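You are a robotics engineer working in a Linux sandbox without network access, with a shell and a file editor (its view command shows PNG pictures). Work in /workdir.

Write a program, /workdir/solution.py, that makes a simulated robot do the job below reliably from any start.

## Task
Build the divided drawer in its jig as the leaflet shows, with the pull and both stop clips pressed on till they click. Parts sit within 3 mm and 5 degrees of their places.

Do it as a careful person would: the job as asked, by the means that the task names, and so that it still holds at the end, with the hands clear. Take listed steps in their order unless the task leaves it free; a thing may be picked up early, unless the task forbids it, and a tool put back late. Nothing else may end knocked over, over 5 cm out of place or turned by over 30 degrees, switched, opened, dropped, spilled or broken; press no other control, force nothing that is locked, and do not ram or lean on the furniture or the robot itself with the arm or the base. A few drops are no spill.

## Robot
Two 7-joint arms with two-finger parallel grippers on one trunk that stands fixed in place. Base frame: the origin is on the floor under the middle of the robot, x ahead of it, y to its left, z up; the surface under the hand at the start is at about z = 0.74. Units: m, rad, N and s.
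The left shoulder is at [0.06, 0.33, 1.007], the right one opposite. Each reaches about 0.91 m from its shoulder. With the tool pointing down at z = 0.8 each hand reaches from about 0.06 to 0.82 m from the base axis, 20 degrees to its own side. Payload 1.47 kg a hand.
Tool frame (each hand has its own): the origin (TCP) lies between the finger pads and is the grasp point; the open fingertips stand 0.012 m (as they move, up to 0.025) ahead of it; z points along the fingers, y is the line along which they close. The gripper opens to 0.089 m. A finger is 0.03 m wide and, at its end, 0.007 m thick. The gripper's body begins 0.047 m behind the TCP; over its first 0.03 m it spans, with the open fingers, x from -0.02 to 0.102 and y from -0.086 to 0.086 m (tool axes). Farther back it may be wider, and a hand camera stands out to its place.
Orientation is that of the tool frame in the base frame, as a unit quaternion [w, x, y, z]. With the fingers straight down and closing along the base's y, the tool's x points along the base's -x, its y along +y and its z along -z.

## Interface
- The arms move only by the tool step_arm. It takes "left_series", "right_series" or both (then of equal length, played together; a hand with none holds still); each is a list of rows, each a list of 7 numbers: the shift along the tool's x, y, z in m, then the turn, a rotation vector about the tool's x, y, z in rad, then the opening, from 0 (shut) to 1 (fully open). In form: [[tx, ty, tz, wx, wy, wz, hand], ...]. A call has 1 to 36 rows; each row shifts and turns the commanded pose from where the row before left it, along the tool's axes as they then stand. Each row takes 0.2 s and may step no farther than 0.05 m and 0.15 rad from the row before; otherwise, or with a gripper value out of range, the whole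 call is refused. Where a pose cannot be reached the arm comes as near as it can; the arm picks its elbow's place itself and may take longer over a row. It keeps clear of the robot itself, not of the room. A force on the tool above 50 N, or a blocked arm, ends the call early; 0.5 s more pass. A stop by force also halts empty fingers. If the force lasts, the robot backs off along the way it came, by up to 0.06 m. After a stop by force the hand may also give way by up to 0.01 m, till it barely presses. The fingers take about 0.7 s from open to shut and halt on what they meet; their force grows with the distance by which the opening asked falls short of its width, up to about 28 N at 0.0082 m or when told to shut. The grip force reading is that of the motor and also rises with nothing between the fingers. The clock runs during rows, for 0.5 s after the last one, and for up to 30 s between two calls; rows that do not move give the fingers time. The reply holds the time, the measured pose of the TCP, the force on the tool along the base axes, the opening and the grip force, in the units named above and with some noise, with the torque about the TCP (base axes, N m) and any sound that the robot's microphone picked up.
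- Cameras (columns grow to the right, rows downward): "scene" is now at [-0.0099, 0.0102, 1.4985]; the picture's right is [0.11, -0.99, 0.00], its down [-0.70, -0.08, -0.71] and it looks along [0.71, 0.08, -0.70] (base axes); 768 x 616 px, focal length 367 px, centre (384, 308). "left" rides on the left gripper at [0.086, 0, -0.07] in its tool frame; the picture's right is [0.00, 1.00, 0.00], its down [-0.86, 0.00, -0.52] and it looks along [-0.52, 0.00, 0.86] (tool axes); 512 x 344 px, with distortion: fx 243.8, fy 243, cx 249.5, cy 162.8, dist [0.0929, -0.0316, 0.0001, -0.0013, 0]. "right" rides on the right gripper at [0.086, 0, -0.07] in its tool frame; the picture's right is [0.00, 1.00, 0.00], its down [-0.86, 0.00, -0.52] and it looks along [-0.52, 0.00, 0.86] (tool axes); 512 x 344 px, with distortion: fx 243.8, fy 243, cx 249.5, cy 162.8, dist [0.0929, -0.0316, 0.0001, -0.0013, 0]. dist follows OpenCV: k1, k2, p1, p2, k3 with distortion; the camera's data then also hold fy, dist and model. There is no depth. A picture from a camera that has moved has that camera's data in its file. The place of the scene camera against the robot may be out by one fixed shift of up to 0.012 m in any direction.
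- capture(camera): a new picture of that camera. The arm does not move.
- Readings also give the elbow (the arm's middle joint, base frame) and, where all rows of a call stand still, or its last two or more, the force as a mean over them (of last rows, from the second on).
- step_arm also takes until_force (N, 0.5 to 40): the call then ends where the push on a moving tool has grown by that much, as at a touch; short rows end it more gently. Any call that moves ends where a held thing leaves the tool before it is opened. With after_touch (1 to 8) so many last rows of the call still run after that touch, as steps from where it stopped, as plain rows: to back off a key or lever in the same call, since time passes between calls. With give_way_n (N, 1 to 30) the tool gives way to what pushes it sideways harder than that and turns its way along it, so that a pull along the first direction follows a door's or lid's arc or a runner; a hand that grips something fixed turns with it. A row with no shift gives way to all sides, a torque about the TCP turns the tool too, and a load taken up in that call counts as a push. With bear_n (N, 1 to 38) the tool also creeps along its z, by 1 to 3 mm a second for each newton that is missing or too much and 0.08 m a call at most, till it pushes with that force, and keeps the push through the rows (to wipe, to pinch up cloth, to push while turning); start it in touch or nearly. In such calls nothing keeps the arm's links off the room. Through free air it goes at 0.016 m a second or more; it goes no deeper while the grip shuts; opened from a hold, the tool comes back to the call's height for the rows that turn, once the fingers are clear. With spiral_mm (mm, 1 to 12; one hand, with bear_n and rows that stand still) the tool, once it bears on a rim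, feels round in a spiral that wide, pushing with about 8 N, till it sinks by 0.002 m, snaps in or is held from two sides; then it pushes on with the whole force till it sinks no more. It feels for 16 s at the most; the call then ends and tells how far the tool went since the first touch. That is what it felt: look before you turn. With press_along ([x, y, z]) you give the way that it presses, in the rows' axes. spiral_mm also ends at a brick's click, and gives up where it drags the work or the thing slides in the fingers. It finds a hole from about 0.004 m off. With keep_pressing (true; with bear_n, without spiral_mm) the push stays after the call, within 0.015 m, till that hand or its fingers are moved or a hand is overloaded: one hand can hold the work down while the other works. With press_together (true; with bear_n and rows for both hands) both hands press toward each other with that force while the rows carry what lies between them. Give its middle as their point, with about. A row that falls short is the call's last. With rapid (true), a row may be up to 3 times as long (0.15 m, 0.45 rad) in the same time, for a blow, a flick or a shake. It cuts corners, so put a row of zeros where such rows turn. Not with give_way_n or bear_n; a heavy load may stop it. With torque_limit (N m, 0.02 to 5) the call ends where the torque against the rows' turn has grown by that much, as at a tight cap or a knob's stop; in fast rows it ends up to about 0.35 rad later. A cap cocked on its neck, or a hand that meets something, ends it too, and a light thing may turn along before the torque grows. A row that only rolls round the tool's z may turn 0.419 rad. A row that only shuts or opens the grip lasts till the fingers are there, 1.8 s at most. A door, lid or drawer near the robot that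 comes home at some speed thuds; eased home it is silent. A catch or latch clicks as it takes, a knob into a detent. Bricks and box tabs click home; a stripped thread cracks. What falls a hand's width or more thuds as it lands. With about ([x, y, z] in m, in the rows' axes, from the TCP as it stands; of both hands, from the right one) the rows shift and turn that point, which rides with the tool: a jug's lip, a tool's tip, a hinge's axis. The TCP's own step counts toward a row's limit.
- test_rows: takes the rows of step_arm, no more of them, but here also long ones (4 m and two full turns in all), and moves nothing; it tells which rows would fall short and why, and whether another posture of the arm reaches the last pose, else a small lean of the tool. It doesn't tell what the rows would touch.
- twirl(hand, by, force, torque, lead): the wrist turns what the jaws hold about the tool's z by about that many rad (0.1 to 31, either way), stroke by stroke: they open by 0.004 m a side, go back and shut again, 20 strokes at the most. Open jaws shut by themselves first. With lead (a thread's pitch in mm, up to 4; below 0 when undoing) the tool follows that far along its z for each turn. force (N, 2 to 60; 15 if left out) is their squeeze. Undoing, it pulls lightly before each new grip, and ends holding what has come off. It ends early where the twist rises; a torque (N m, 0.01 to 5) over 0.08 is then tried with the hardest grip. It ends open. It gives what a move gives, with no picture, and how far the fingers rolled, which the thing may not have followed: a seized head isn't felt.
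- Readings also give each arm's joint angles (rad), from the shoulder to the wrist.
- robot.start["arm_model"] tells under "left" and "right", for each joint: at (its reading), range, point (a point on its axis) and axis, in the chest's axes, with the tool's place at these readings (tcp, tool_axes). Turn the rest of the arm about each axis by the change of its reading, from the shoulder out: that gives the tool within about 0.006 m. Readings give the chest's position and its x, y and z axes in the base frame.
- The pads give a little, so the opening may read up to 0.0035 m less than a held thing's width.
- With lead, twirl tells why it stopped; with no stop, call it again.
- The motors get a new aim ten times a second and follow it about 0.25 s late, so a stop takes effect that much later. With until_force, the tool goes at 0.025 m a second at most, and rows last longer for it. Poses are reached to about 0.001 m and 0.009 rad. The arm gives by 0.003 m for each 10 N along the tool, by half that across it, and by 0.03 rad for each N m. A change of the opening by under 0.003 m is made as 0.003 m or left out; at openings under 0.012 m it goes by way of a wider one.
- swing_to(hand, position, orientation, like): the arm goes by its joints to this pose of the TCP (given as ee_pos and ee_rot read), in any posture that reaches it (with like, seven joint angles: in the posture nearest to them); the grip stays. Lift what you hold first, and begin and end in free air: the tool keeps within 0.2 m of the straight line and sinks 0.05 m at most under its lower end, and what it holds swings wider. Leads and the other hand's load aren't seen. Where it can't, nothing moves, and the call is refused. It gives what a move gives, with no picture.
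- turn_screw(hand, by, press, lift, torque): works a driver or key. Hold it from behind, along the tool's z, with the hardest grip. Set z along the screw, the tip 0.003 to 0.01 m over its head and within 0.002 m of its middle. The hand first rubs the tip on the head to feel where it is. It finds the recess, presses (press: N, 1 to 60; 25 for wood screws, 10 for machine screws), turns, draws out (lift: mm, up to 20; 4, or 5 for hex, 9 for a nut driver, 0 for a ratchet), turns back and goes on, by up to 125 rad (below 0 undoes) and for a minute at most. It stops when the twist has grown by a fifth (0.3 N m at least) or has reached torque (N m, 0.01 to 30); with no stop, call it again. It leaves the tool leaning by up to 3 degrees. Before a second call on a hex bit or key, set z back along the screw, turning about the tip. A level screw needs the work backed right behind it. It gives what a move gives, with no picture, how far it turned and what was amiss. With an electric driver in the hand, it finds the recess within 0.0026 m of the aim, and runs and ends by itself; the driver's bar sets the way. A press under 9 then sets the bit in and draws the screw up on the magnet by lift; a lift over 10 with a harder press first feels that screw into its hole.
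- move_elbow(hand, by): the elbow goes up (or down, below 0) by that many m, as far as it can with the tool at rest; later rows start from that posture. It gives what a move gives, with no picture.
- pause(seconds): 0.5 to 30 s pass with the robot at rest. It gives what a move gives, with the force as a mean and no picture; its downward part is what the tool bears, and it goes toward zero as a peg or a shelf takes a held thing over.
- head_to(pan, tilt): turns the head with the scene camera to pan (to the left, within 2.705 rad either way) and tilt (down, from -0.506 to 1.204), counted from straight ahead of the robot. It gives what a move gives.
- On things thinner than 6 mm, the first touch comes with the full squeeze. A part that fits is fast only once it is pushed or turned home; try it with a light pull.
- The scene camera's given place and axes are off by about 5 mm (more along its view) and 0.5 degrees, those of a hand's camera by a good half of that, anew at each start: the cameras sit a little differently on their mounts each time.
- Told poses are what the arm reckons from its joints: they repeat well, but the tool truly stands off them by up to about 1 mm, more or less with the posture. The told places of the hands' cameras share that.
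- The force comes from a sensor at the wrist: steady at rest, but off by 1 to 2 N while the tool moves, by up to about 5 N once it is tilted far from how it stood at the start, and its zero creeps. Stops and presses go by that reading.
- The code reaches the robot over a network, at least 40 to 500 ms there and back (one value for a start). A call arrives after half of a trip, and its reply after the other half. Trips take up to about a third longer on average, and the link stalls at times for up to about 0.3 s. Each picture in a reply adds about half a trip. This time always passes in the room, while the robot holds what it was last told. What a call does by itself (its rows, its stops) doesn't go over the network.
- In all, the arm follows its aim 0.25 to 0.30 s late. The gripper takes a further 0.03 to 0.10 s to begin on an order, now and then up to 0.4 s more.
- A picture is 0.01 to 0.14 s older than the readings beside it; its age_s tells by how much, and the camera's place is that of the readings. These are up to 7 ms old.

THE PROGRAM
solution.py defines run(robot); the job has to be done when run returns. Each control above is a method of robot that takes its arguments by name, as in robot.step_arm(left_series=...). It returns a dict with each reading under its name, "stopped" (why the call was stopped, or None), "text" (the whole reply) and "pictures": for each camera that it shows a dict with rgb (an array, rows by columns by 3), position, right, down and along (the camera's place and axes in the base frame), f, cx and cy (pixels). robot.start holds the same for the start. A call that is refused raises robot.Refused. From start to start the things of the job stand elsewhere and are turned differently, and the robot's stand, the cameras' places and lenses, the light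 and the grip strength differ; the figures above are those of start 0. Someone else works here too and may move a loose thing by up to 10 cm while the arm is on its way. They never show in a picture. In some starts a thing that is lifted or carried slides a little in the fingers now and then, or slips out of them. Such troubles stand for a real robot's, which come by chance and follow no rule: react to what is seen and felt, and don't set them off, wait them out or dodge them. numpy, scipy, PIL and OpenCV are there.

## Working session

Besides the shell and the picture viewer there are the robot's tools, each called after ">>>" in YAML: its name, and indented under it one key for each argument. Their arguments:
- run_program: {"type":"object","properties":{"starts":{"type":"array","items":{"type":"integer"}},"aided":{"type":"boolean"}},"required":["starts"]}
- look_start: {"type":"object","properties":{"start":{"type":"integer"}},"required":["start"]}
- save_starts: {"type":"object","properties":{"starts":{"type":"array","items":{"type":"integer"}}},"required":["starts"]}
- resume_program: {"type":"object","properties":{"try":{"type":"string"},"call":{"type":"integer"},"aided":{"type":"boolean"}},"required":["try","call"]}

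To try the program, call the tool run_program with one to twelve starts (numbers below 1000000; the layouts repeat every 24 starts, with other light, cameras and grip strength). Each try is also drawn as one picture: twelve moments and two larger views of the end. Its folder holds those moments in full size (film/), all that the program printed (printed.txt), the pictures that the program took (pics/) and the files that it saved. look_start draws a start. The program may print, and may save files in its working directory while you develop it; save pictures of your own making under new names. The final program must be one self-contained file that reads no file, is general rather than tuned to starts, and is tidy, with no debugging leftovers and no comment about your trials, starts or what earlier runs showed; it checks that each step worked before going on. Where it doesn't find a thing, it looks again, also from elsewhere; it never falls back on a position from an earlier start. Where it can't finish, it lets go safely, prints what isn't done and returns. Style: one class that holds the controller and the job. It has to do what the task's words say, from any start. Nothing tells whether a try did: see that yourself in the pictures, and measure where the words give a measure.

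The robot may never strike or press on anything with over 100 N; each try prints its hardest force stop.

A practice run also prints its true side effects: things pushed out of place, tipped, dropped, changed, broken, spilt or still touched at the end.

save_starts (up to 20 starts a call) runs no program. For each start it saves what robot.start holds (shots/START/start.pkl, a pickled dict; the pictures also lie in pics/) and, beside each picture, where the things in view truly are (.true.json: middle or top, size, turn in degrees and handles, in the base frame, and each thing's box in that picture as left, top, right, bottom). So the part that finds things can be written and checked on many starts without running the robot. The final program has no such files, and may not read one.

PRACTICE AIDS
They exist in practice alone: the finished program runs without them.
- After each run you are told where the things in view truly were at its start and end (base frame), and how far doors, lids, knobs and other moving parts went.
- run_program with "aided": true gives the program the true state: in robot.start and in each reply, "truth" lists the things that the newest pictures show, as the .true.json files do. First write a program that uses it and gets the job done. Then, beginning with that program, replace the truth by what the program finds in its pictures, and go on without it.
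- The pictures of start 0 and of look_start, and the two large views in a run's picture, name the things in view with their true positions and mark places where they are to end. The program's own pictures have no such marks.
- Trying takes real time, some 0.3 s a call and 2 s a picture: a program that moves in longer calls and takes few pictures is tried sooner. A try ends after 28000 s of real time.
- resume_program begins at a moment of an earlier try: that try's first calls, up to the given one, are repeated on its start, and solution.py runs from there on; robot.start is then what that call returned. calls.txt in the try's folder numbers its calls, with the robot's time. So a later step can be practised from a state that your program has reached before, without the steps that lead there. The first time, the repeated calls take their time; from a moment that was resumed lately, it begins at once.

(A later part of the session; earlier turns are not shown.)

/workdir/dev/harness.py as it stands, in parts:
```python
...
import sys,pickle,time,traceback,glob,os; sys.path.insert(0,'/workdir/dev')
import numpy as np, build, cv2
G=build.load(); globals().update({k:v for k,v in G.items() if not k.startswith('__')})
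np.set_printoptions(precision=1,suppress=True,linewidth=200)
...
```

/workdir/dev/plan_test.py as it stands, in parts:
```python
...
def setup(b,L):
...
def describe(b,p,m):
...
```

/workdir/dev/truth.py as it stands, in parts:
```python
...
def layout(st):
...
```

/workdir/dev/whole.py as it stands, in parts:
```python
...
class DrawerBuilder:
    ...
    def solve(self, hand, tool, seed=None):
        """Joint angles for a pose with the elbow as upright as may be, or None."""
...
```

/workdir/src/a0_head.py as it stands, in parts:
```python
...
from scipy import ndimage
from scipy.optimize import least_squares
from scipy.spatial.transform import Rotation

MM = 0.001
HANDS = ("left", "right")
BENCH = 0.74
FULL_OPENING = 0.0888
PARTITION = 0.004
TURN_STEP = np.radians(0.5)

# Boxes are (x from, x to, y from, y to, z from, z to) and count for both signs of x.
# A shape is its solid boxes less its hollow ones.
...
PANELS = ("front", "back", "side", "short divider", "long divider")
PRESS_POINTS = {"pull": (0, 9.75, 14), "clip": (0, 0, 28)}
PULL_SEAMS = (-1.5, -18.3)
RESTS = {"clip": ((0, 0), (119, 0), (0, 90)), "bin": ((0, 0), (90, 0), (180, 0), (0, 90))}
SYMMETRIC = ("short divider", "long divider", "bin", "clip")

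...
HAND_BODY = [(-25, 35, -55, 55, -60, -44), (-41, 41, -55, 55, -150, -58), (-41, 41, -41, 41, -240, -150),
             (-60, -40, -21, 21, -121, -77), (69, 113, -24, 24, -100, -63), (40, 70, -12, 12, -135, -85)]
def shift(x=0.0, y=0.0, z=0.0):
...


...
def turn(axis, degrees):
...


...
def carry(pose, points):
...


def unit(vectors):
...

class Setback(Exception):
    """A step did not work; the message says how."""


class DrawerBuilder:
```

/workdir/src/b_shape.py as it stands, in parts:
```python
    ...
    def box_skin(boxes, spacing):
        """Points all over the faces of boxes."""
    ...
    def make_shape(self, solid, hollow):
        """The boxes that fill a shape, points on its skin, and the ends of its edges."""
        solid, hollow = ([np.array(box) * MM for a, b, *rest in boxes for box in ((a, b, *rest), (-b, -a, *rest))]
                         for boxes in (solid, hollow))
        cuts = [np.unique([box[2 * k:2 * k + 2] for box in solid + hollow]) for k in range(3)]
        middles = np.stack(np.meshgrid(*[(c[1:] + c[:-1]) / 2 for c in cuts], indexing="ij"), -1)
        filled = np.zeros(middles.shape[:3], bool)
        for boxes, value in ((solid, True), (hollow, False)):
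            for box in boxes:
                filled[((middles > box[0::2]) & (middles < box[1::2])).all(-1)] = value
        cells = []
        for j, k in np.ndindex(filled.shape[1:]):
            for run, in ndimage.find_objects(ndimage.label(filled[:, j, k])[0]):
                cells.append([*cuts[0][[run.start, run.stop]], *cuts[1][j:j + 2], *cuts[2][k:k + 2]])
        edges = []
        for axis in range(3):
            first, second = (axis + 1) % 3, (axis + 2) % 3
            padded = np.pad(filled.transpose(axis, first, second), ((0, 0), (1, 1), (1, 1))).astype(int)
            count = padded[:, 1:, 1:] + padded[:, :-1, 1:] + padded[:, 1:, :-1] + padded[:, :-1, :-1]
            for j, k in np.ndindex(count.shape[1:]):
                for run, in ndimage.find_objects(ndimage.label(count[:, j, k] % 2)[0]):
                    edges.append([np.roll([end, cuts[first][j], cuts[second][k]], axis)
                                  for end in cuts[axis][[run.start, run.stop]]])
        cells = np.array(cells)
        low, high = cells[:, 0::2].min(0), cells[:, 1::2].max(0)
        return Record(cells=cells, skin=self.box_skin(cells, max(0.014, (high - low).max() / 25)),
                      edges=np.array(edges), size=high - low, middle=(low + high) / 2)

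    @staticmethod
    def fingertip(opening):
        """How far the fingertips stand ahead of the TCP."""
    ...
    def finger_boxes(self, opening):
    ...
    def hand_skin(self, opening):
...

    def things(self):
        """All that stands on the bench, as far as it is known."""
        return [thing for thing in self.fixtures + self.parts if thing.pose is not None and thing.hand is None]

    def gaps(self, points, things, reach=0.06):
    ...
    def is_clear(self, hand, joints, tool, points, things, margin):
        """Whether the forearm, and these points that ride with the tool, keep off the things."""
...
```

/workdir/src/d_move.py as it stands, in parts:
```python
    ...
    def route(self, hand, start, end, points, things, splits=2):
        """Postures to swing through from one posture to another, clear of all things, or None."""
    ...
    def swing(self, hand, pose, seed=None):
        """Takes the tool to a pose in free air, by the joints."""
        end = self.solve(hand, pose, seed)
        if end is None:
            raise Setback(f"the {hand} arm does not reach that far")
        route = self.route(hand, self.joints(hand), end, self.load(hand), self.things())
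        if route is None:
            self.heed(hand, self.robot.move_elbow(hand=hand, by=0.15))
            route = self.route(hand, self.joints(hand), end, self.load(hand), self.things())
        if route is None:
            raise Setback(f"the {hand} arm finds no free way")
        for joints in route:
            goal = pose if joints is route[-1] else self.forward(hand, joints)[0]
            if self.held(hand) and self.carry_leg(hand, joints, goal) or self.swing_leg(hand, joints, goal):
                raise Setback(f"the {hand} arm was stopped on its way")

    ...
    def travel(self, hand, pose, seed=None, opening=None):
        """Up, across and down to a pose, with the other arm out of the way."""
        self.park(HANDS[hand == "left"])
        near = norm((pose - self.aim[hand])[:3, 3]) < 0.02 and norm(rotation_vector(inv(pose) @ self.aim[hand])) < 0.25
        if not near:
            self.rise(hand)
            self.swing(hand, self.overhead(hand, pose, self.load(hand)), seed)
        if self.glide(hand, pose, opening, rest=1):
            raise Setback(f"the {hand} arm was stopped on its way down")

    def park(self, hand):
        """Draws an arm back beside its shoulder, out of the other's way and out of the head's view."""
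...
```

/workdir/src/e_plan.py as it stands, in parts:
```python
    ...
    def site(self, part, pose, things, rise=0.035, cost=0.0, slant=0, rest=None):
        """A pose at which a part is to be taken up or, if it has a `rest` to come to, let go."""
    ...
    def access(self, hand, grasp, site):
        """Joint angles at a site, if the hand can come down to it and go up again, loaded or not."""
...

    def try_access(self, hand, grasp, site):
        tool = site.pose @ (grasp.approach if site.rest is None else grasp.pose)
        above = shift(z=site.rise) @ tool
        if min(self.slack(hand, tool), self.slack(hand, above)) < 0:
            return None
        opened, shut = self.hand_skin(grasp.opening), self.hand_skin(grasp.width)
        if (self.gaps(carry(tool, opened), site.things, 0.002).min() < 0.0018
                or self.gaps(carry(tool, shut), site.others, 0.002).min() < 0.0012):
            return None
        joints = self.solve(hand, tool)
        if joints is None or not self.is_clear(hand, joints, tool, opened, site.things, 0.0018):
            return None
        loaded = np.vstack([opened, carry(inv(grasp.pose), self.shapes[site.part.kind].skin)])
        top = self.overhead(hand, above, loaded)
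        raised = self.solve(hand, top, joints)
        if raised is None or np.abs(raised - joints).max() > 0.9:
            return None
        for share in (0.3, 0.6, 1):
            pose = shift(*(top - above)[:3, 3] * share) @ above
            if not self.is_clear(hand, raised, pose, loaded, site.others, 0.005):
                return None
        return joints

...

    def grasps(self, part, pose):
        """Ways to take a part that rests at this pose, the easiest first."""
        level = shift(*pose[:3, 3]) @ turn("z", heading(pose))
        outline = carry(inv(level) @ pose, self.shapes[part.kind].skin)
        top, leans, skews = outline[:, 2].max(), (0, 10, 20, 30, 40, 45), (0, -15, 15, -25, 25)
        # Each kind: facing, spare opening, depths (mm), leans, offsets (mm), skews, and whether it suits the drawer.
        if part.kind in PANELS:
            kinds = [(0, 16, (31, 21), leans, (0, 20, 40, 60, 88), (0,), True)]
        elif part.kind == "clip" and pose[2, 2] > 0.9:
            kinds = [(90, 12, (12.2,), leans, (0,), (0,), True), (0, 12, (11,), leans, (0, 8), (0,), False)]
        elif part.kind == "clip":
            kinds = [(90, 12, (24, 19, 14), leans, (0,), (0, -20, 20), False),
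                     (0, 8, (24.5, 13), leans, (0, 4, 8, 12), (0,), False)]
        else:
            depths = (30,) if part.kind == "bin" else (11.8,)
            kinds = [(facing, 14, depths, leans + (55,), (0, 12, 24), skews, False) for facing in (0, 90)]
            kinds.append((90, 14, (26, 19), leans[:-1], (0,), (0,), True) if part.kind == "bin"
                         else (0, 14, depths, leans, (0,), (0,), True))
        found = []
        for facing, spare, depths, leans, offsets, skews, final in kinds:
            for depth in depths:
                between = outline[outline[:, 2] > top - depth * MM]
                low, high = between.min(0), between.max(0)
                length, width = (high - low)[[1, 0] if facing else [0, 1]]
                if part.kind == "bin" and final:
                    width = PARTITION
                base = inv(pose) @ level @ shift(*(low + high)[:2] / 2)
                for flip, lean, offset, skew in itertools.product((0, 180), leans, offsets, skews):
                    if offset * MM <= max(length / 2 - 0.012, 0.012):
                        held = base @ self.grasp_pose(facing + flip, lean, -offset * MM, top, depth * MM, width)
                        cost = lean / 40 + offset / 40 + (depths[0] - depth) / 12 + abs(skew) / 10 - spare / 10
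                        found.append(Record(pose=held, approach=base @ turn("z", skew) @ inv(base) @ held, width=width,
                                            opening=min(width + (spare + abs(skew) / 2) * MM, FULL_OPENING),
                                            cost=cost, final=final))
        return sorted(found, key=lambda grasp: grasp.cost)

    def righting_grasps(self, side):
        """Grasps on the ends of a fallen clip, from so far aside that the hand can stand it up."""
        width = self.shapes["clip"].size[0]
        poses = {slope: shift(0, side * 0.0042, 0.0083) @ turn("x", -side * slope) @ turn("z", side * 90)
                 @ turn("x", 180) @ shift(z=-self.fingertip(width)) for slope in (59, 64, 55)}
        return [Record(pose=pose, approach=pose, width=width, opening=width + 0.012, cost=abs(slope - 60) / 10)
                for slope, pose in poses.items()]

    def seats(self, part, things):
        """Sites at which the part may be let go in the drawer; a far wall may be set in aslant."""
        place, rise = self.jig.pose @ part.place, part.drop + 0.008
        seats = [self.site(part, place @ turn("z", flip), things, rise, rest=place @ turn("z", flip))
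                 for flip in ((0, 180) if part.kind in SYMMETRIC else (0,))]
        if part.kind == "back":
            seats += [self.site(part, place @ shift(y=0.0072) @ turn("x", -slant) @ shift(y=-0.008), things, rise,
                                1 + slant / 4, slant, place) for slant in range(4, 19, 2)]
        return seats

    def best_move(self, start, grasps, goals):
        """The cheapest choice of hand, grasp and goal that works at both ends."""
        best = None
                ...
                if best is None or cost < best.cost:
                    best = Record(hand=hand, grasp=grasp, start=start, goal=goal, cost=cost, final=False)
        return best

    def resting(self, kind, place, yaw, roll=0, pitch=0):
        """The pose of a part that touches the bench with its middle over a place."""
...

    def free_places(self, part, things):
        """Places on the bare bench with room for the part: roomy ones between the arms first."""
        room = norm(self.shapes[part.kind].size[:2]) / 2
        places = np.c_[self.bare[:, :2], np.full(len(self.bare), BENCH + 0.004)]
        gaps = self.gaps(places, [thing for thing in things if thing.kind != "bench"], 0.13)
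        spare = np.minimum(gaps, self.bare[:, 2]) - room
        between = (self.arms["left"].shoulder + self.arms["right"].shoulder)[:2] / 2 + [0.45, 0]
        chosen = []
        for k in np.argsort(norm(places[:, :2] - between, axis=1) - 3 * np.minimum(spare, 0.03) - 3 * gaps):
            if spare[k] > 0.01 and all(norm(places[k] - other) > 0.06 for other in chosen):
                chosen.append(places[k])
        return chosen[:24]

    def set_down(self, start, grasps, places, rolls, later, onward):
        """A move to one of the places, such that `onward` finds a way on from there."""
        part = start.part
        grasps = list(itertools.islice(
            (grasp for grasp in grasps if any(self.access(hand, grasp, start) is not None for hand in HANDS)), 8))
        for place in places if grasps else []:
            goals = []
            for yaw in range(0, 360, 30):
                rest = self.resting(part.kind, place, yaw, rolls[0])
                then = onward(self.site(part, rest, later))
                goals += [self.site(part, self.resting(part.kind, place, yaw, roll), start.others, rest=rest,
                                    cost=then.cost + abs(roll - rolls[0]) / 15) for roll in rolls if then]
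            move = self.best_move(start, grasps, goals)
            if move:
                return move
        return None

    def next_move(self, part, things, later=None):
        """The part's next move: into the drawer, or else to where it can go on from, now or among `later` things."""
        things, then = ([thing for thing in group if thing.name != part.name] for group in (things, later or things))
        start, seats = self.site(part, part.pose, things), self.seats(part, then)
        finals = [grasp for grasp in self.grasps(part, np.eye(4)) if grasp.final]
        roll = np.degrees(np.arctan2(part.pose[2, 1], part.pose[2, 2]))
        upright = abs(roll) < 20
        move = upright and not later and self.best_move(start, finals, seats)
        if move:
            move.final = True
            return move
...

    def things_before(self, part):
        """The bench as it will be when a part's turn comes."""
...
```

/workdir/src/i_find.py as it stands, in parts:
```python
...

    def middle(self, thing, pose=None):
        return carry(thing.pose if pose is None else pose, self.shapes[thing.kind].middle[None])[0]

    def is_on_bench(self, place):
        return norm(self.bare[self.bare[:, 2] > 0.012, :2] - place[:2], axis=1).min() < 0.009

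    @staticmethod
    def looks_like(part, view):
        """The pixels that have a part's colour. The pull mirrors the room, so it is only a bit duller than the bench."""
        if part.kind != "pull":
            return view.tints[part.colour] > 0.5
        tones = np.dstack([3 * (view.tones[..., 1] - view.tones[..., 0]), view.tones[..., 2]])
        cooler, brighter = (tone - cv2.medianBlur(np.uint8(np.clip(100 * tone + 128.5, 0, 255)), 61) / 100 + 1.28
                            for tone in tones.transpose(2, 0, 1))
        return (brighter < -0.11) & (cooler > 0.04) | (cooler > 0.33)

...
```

```bash
cd /workdir; cp -r src src_016; python3 - <<'E'
def edit(p,*pairs):
    s=open(p).read()
    for a,b in pairs:
        assert a in s,(p,a); s=s.replace(a,b)
    open(p,'w').write(s)
def between(p,a,b,new):
    s=open(p).read(); i=s.index(a); j=s.index(b,i) if b else len(s); open(p,'w').write(s[:i]+new+s[j:])
edit('src/a0_head.py',
 ('''RESTS = {"clip": ((0, 0), (119, 0), (0, 90)), "bin": ((0, 0), (90, 0), (180, 0), (0, 90))}
''','''# Roll and pitch (degrees) at which the loose parts can lie on the bench.
RESTS = {"bin": ((0, 0), (90, 0), (180, 0), (0, 90)), "clip": ((0, 0), (119, 0), (0, 90)),
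         "pull": ((0, 0), (90, 0), (-90, 0), (180, 0), (0, 90))}
'''),
 ('TURN_STEP = np.radians(0.5)\n','TURN_STEP = np.radians(0.5)\nMATCH = 0.65\n'),
 ('''class Setback''','''def tilt(pose):
    return np.degrees(np.arccos(np.clip(pose[2, 2], -1, 1)))


def other_hand(hand):
    return HANDS[hand == "left"]


class Setback'''),
 ('from scipy.optimize import least_squares\n','from scipy.spatial import cKDTree\n'))
edit('dev/harness.py',('import numpy as np, build, cv2','import numpy as np, build, cv2\nfrom scipy.optimize import least_squares'))
edit('src/b_shape.py',
 ('''        cells = np.array(cells)
        low, high = cells[:, 0::2].min(0), cells[:, 1::2].max(0)
        return Record(cells=cells, skin=self.box_skin(cells, max(0.014, (high - low).max() / 25)),
                      edges=np.array(edges), size=high - low, middle=(low + high) / 2)
''','''        shape = self.block(np.array(cells))
        shape.skin, shape.edges = self.box_skin(shape.cells, max(0.014, shape.size.max() / 25)), np.array(edges)
        return shape

    @staticmethod
    def block(cells):
        low, high = cells[:, 0::2].min(0), cells[:, 1::2].max(0)
        return Record(cells=cells, size=high - low, middle=(low + high) / 2)
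'''),
 ('''    def things(self):
        """All that stands on the bench, as far as it is known."""
        return [thing for thing in self.fixtures + self.parts if thing.pose is not None and thing.hand is None]
''','''    def things(self, but=None):
        """All that stands on the bench, as far as it is known."""
        return [thing for thing in self.fixtures + self.parts
                if thing.pose is not None and thing.hand is None and thing is not but]

    def obstacles(self, hand):
        """All that a hand has to keep off: the things on the bench, the other hand and its load."""
        other = other_hand(hand)
        self.shapes[other] = self.block(np.vstack([self.finger_boxes(self.width(other)), np.array(HAND_BODY) * MM]))
        load = [Record(kind=part.kind, pose=self.tool(other) @ part.grip) for part in self.parts if part.hand == other]
        return self.things() + load + [Record(kind=other, pose=self.tool(other))]

    def middle(self, thing, pose=None):
        return carry(thing.pose if pose is None else pose, self.shapes[thing.kind].middle[None])[0]

    def clearance(self, kind, pose, things):
        return self.gaps(carry(pose, self.shapes[kind].skin), things).min()
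'''))
edit('src/d_move.py',
 ('''        route = self.route(hand, self.joints(hand), end, self.load(hand), self.things())
        if route is None:
            self.heed''','''        route = self.route(hand, self.joints(hand), end, self.load(hand), self.obstacles(hand))
        if route is None:
            self.heed'''),
 ('''            route = self.route(hand, self.joints(hand), end, self.load(hand), self.things())''','''            route = self.route(hand, self.joints(hand), end, self.load(hand), self.obstacles(hand))'''),
 ('self.park(HANDS[hand == "left"])','self.park(other_hand(hand))'))
between('src/e_plan.py','    def try_access','        if min(self.slack','''    @staticmethod
    def backed_off(tool, distance):
        """A tool pose moved up as steeply as the faces between its fingers allow."""
        return shift(*unit([0, 0, 1] - tool[2, 1] * tool[:3, 1]) * distance) @ tool

    def try_access(self, hand, grasp, site):
        tool = site.pose @ (grasp.approach if site.rest is None else grasp.pose)
        above = self.backed_off(tool, site.rise)
''')
between('src/e_plan.py','    def grasps(self','        top, leans','''    def grasps(self, part):
        """Ways to take an upright part from above, the easiest first. The `final` ones suit the drawer."""
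        outline = self.shapes[part.kind].skin
''')
edit('src/e_plan.py',
 ('''        elif part.kind == "clip" and pose[2, 2] > 0.9:''','''        elif part.kind == "clip":'''),
 ('''        elif part.kind == "clip":
            kinds = [(90, 12, (24, 19, 14), leans, (0,), (0, -20, 20), False),
                     (0, 8, (24.5, 13), leans, (0, 4, 8, 12), (0,), False)]
''',''),
 ('''                base = inv(pose) @ level @ shift(*(low + high)[:2] / 2)''','''                base = shift(*(low + high)[:2] / 2)'''))
between('src/e_plan.py','    def righting_grasps','    def seats','''    def free_grasps(self, part, poses):
        """Grasps across a part from any side that keep the hand off the bench at all of these poses, the best first."""
        shape, found = self.shapes[part.kind], []
        spacing = 0.002 if part.kind in PRESS_POINTS else 0.004
        skin = self.box_skin(shape.cells, spacing)
        frames = [shift(*shape.middle) @ spin for spin in (turn("z", 90), np.eye(4), turn("x", 90))]
        for frame in frames[:2] if part.kind == "clip" else frames:
            local = carry(inv(frame), skin)
            width = np.ptp(local[:, 1])
            if width > 0.078 or max(abs((pose @ frame)[2, 1]) for pose in poses) > 0.8:
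                continue
            faces = [local[side * local[:, 1] > width / 2 - MM] for side in (-1, 1)]
            for angle, flip in itertools.product(range(0, 360, 5 if len(poses) > 1 else 15), (0, 180)):
                spin = turn("y", angle) @ turn("z", flip)
                if max((pose @ frame @ spin)[2, 2] for pose in poses) < -0.35:
                    found += self.grasps_along(frame @ spin, [face @ spin[:3, :3] for face in faces], width, spacing, poses)
        return sorted(found, key=lambda grasp: grasp.cost)

    def grasps_along(self, frame, faces, width, spacing, poses):
        """Grasps with the tool turned as the frame, in which two opposite faces are given as points."""
        points, opening = np.vstack(faces), min(width + 0.014, FULL_OPENING)
        extent = min(np.abs(points[:, 0]).max() + 0.008, 0.09)
        hand = np.vstack([self.hand_skin(opening)[::7], self.box_skin(self.finger_boxes(width), 1)])
        heights = [(carry(pose @ frame, hand)[:, 2].min() - BENCH, (pose @ frame)[2, :3]) for pose in poses]
        found = []
        for offset in np.linspace(-extent, extent, 13):
            strips = [face[np.abs(face[:, 0] - offset) < 0.0156] for face in faces]
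            for depth in np.arange(0.006, 0.03, 0.002) if min(map(len, strips)) else ():
                tip = np.vstack(strips)[:, 2].min() + depth
                place = np.array([offset, 0, tip - self.fingertip(width)])
                if min(lowest + up @ place for lowest, up in heights) < 0.002:
                    continue
                pads = [strip[strip[:, 2] < tip] for strip in strips]
                area = min(len(np.unique(np.round(pad[:, ::2] / spacing), axis=0)) for pad in pads) * spacing ** 2
                if area > 6e-5:
                    pose = frame @ shift(*place)
                    lean = max(tilt(there @ pose @ turn("x", 180)) for there in poses)
                    cost = 1e-4 / area + abs(np.vstack(pads)[:, 0].mean()) / 0.04 + lean / 40
                    found.append(Record(pose=pose, approach=pose, width=width, opening=opening, cost=cost))
        return found

''')
between('src/e_plan.py','    def free_places','    def things_before','''    def free_places(self, part, things):
        """Places on the bare bench with room for the part: roomy ones between the arms first."""
        room = min(norm(self.shapes[part.kind].size[:2]) / 2, 0.046)
        places = np.c_[self.bare[:, :2], np.full(len(self.bare), BENCH + 0.004)]
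        gaps = self.gaps(places, [thing for thing in things if thing.kind != "bench"], 0.13)
        spare = np.minimum(gaps, self.bare[:, 2]) - room
        between = (self.arms["left"].shoulder + self.arms["right"].shoulder)[:2] / 2 + [0.45, 0]
        chosen = []
        for k in np.argsort(norm(places[:, :2] - between, axis=1) - 3 * np.minimum(spare, 0.03) - 3 * gaps):
            if spare[k] > 0.005 and all(norm(places[k] - other) > 0.06 for other in chosen):
                chosen.append(places[k])
        return chosen[:60 if part.kind in PANELS else 24]

    def berths(self, part, place, things, releases):
        """Sites at a place for each way of turning the part. It is let go at each (roll, pitch); the first is its rest."""
        solids, sites = [thing for thing in things if thing.kind != "bench"], []
        for yaw in range(0, 360, 30):
            rest = self.resting(part.kind, place, yaw, *releases[0])
            ends = carry(rest, self.shapes[part.kind].skin[[0, -1]])
            if self.clearance(part.kind, rest, solids) > 0.008 and all(map(self.is_on_bench, ends)):
                sites += [self.site(part, self.resting(part.kind, place, yaw, *release), things, rest=rest,
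                                    cost=norm(np.subtract(release, releases[0])) / 15) for release in releases]
        return sites

    def usable(self, grasps, site, count):
        """The first few grasps that some hand can make at a site, no two nearly the same."""
        chosen = []
        for grasp in grasps:
            if (len(chosen) < count and all(np.abs(grasp.approach - other.approach)[:3].dot([1, 1, 1, 10]).max() > 0.05
                                            for other in chosen)
                    and any(self.access(hand, grasp, site) is not None for hand in HANDS)):
                chosen.append(grasp)
        return chosen

    def set_down(self, start, grasps, places, releases, later, onward):
        """A move to one of the places, such that `onward` finds a way on from there among the `later` things."""
        grasps = self.usable(grasps, start, 10)
        for place in places if grasps else []:
            goals, thens = [], {}
            for goal in self.berths(start.part, place, start.others, releases):
                if id(goal.rest) not in thens:
                    thens[id(goal.rest)] = onward(self.site(start.part, goal.rest, later))
                if thens[id(goal.rest)]:
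                    goal.cost += thens[id(goal.rest)].cost
                    goals.append(goal)
            move = self.best_move(start, grasps, goals)
            if move:
                return move
        return None

    def righting(self, part, pose):
        """Grasps by which one hand can stand a fallen part up, and the tilts at which it may let go."""
        roll = np.sign(pose[2, 1]) * (part.kind == "clip")
        releases = [(0, 0)] + [(roll * degrees, 0) for degrees in (20, 25) if roll]
        grasps = [grasp for release in releases
                  for grasp in self.free_grasps(part, [pose, self.resting(part.kind, pose[:2, 3], 0, *release)])]
        return sorted(grasps, key=lambda grasp: grasp.cost), releases

    def next_move(self, part, things, later=None):
        """The part's next move: into the drawer, or else to where it can go on from, now or among `later` things."""
        things, then = ([thing for thing in group if thing.name != part.name] for group in (things, later or things))
        start, seats, grasps = self.site(part, part.pose, things), self.seats(part, then), self.grasps(part)
        finals = [grasp for grasp in grasps if grasp.final]
        move = tilt(part.pose) < 4 and not later and self.best_move(start, finals, seats)
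        if move:
            move.final = True
            return move

        def to_drawer(site):
            return self.best_move(site, finals, seats)

        places = self.free_places(part, things + then)
        move = tilt(part.pose) < 15 and self.set_down(start, grasps, places, [(0, 0)], then, to_drawer)
        if not move:
            grasps, releases = self.righting(part, part.pose)
            move = self.set_down(start, grasps, places, releases, then, to_drawer)
        if move or part.kind in PANELS:
            return move or self.passing_move(start, finals, places, to_drawer)
        return self.tumbling_move(start, places, then)

    def tumbling_move(self, start, places, later):
        """A move that leaves a loose part lying where one hand can stand it up."""
        part = start.part
        rests = [(side * roll, side * pitch) for roll, pitch in RESTS[part.kind][1:] for side in (1, -1)]
        for rest in sorted(rests, key=lambda rest: -self.resting(part.kind, (0, 0), 0, *rest)[2, :3] @ part.pose[2, :3]):
            pose = self.resting(part.kind, (0, 0), 0, *rest)
            onward = self.righting(part, pose)[0][:12]
            move = onward and self.set_down(start, self.free_grasps(part, [part.pose, pose]), places, [rest], later,
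                                            lambda site: next(iter(self.usable(onward, site, 1)), None))
            if move:
                return move
        return None

    def passing_move(self, start, finals, places, onward):
        """A move in which one hand picks up a fallen panel, and the other takes it over and stands it on the bench."""
        part = start.part
        firsts = self.usable([grasp for grasp in self.free_grasps(part, [part.pose]) if abs(grasp.pose[0, 3]) > 0.025], start, 40)
        seconds = [grasp for grasp in finals if grasp.pose[2, 2] < -0.9]
        pairs = sorted(itertools.product(firsts, seconds), key=lambda pair: pair[0].cost + pair[1].cost)
        trees, goals = {}, None
        for first, second in pairs:
            tree = trees.setdefault(id(first), cKDTree(carry(first.pose, self.hand_skin(first.opening))))
            if tree.query(carry(second.pose, self.hand_skin(second.opening + 0.01)), distance_upper_bound=0.03)[0].min() < 0.03:
                continue
            if goals is None:
                berths = (goal for place in places for goal in self.berths(part, place, start.others, [(0, 0)]))
                goals = list(itertools.islice((goal for goal in berths if onward(self.site(part, goal.rest, start.others))), 40))
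            for hand in (hand for hand in HANDS if self.access(hand, first, start) is not None):
                goal = next((goal for goal in goals if self.access(other_hand(hand), second, goal) is not None), None)
                meeting = goal and self.meeting(start, {hand: first, other_hand(hand): second})
                if meeting is not None:
                    then = Record(hand=other_hand(hand), grasp=second, goal=goal)
                    return Record(hand=hand, grasp=first, start=start, meeting=meeting, then=then, final=False)
        return None

    def meeting(self, start, grasps):
        """A pose in the air at which each hand can hold a part by its grasp and draw back, or None."""
        middle = (self.arms["left"].shoulder + self.arms["right"].shoulder) / 2
        poses = [shift(*middle + [ahead, 0, 0]) @ turn("z", yaw) @ turn("x", roll)
                 for ahead in (0.4, 0.48) for yaw in (0, 180, 30, 210, -30, 150) for roll in range(0, 360, 15)]

        def awkwardness(pose):
            left, right = ((pose @ grasps[hand].pose)[:3, 2] for hand in HANDS)
            return max(left @ [0, 0.7, 0.7], right @ [0, -0.7, 0.7])

        for pose in sorted(poses, key=awkwardness)[:8]:
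            tools = [(hand, pose @ grasps[hand].pose @ shift(z=-back)) for hand in HANDS for back in (0, 0.08)]
            postures = [self.solve(hand, tool) for hand, tool in tools]
            if all(joints is not None and self.is_clear(hand, joints, tool, self.hand_skin(FULL_OPENING), start.others, 0.03)
                   for (hand, tool), joints in zip(tools, postures)):
                return pose
        return None

''')
edit('src/e_plan.py',('goal=goal, cost=cost, final=False)','goal=goal, cost=cost, final=False, then=None)'))
edit('src/i_find.py',('''    def middle(self, thing, pose=None):
        return carry(thing.pose if pose is None else pose, self.shapes[thing.kind].middle[None])[0]

''',''))
E
cd dev; cat > t3.py <<'E'
import plan_test as PT; from plan_test import *
for st in map(int,sys.argv[1:]):
    b=DrawerBuilder(Record(start=pickle.load(open(f'/workdir/shots/{st}/start.pkl','rb')))); setup(b,layout(st)); out=[];t0=time.time()
    for p in b.parts:
        if p.kind=='clip' and tilt(p.pose)>20:
            t0=time.time(); m=b.next_move(p,b.things_before(p)); print(st,p.name,round(tilt(p.pose)),m and describe(b,p,m),m and (np.round(m.grasp.pose[:3,3]*1e3+b.fingertip(.024)*1e3*m.grasp.pose[:3,2],1),round(tilt(m.goal.pose)),round(tilt(m.goal.rest)),round(m.grasp.cost,2)),'%.0fs'%(time.time()-t0),flush=True)
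E
python3 t3.py 0 1 2 3 4 5 6 7 8 9 10 11 > o1.txt 2>&1 & python3 t3.py 12 13 14 15 16 17 18 19 20 21 22 23 > o2.txt 2>&1; wait; cat o1.txt o2.txt
```

```text
0 left clip 119 R59>-40w24@-179,-270 (array([-0. ,  4.3,  6.5]), 20, 0, np.float64(2.2)) 2s
0 right clip 119 L-34>65w24@-190,-246 (array([ 0. ,  1.5, 14.1]), 20, 0, np.float64(2.1)) 2s
1 left clip 119 R-4>-4w24@230,-241 (array([-0. , -5.1, 16.4]), 119, 119, np.float64(0.46)) 3s
1 right clip 119 R-34>65w24@318,-181 (array([ 0. ,  1.5, 14.1]), 20, 0, np.float64(2.1)) 2s
2 left clip 119 L1>1w24@-200,20 (array([-0. , -6.1, 17.5]), 119, 119, np.float64(0.35)) 2s
2 right clip 119 R64>-30w24@-216,11 (array([-0. ,  2.9,  5.4]), 25, 0, np.float64(2.17)) 2s
3 left clip 119 None None 6s
3 right clip 119 L-34>65w24@210,284 (array([ 0. ,  1.5, 14.1]), 20, 0, np.float64(2.1)) 1s
4 left clip 119 R31>31w24@-190,-252 (array([-0. , -1.7,  8.6]), 119, 119, np.float64(1.65)) 9s
4 right clip 119 L-34>65w24@-202,-249 (array([ 0. ,  1.5, 14.1]), 20, 0, np.float64(2.1)) 2s
5 left clip 119 L-39>60w24@-225,20 (array([ 0. ,  3.3, 14.6]), 20, 0, np.float64(2.08)) 1s
5 right clip 119 R-34>65w24@-224,20 (array([ 0. ,  1.5, 14.1]), 20, 0, np.float64(2.1)) 1s
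6 left clip 119 L-34>65w24@-190,284 (array([ 0. ,  1.5, 14.1]), 20, 0, np.float64(2.1)) 2s
6 right clip 119 R59>-40w24@-190,237 (array([-0. ,  4.3,  6.5]), 20, 0, np.float64(2.2)) 2s
7 left clip 119 L-34>60w24@227,210 (array([ 0. ,  1.5, 14.1]), 25, 0, np.float64(2.1)) 2s
7 right clip 119 R4>4w24@-189,-270 (array([-0. , -5.1, 16.4]), 119, 119, np.float64(0.46)) 9s
8 left clip 119 None None 2s
8 right clip 119 R59>-40w24@-200,-103 (array([-0. ,  4.3,  6.5]), 20, 0, np.float64(2.2)) 2s
9 left clip 119 None None 3s
9 right clip 119 R-34>65w24@-221,58 (array([ 0. ,  1.5, 14.1]), 20, 0, np.float64(2.1)) 1s
10 left clip 119 L59>-40w24@180,73 (array([-0. ,  4.3,  6.5]), 20, 0, np.float64(2.2)) 2s
10 right clip 119 R-34>65w24@180,26 (array([ 0. ,  1.5, 14.1]), 20, 0, np.float64(2.1)) 1s
11 left clip 119 None None 3s
11 right clip 119 L-34>65w24@-221,58 (array([ 0. ,  1.5, 14.1]), 20, 0, np.float64(2.1)) 1s
12 left clip 119 R-44>50w24@-225,6 (array([0. , 7. , 7.4]), 25, 0, np.float64(2.41)) 2s
12 right clip 119 R64>-30w24@-216,11 (array([-0. ,  2.9,  5.4]), 25, 0, np.float64(2.17)) 2s
13 left clip 119 None None 6s
13 right clip 119 L-34>65w24@-224,-30 (array([ 0. ,  1.5, 14.1]), 20, 0, np.float64(2.1)) 1s
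14 left clip 119 R4>4w24@199,-279 (array([-0. , -5.1, 16.4]), 119, 119, np.float64(0.46)) 2s
14 right clip 119 R-1>-1w24@200,-280 (array([-0. , -6.1, 17.5]), 119, 119, np.float64(0.36)) 3s
15 left clip 119 R-34>65w24@-221,-92 (array([ 0. ,  1.5, 14.1]), 20, 0, np.float64(2.1)) 2s
15 right clip 119 L-34>65w24@-224,-80 (array([ 0. ,  1.5, 14.1]), 20, 0, np.float64(2.1)) 2s
16 left clip 119 L1>1w24@-190,-270 (array([-0. , -6.1, 17.5]), 119, 119, np.float64(0.35)) 2s
16 right clip 119 R-34>65w24@-190,-294 (array([ 0. ,  1.5, 14.1]), 20, 0, np.float64(2.1)) 2s
17 left clip 119 None None 5s
17 right clip 119 R-39>55w24@-221,248 (array([ 0. ,  2. , 10.3]), 25, 0, np.float64(2.01)) 2s
18 left clip 119 R1>1w24@-200,260 (array([-0. , -6.1, 17.5]), 119, 119, np.float64(0.35)) 2s
18 right clip 119 None None 3s
19 left clip 119 R59>-40w24@-220,9 (array([-0. ,  4.3,  6.5]), 20, 0, np.float64(2.2)) 2s
19 right clip 119 L59>-40w24@-220,9 (array([-0. ,  4.3,  6.5]), 20, 0, np.float64(2.2)) 2s
20 left clip 119 R-4>-4w24@-189,-270 (array([-0. , -5.1, 16.4]), 119, 119, np.float64(0.46)) 2s
20 right clip 119 R54>-40w24@-180,-288 (array([-0. ,  4. , 11.2]), 25, 0, np.float64(2.01)) 2s
21 left clip 99 None None 3s
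21 right clip 119 R64>-30w24@-224,34 (array([-0. , 11.1,  0.6]), 25, 0, np.float64(2.93)) 2s
22 left clip 119 L59>-35w24@189,-281 (array([-0. ,  4.3,  6.5]), 25, 0, np.float64(2.2)) 2s
22 right clip 119 R-34>65w24@179,-312 (array([ 0. ,  1.5, 14.1]), 20, 0, np.float64(2.1)) 2s
23 left clip 119 L-34>65w24@-178,281 (array([ 0. ,  1.5, 14.1]), 20, 0, np.float64(2.1)) 2s
23 right clip 119 R59>-40w24@-190,237 (array([-0. ,  4.3,  6.5]), 20, 0, np.float64(2.2)) 2s
```

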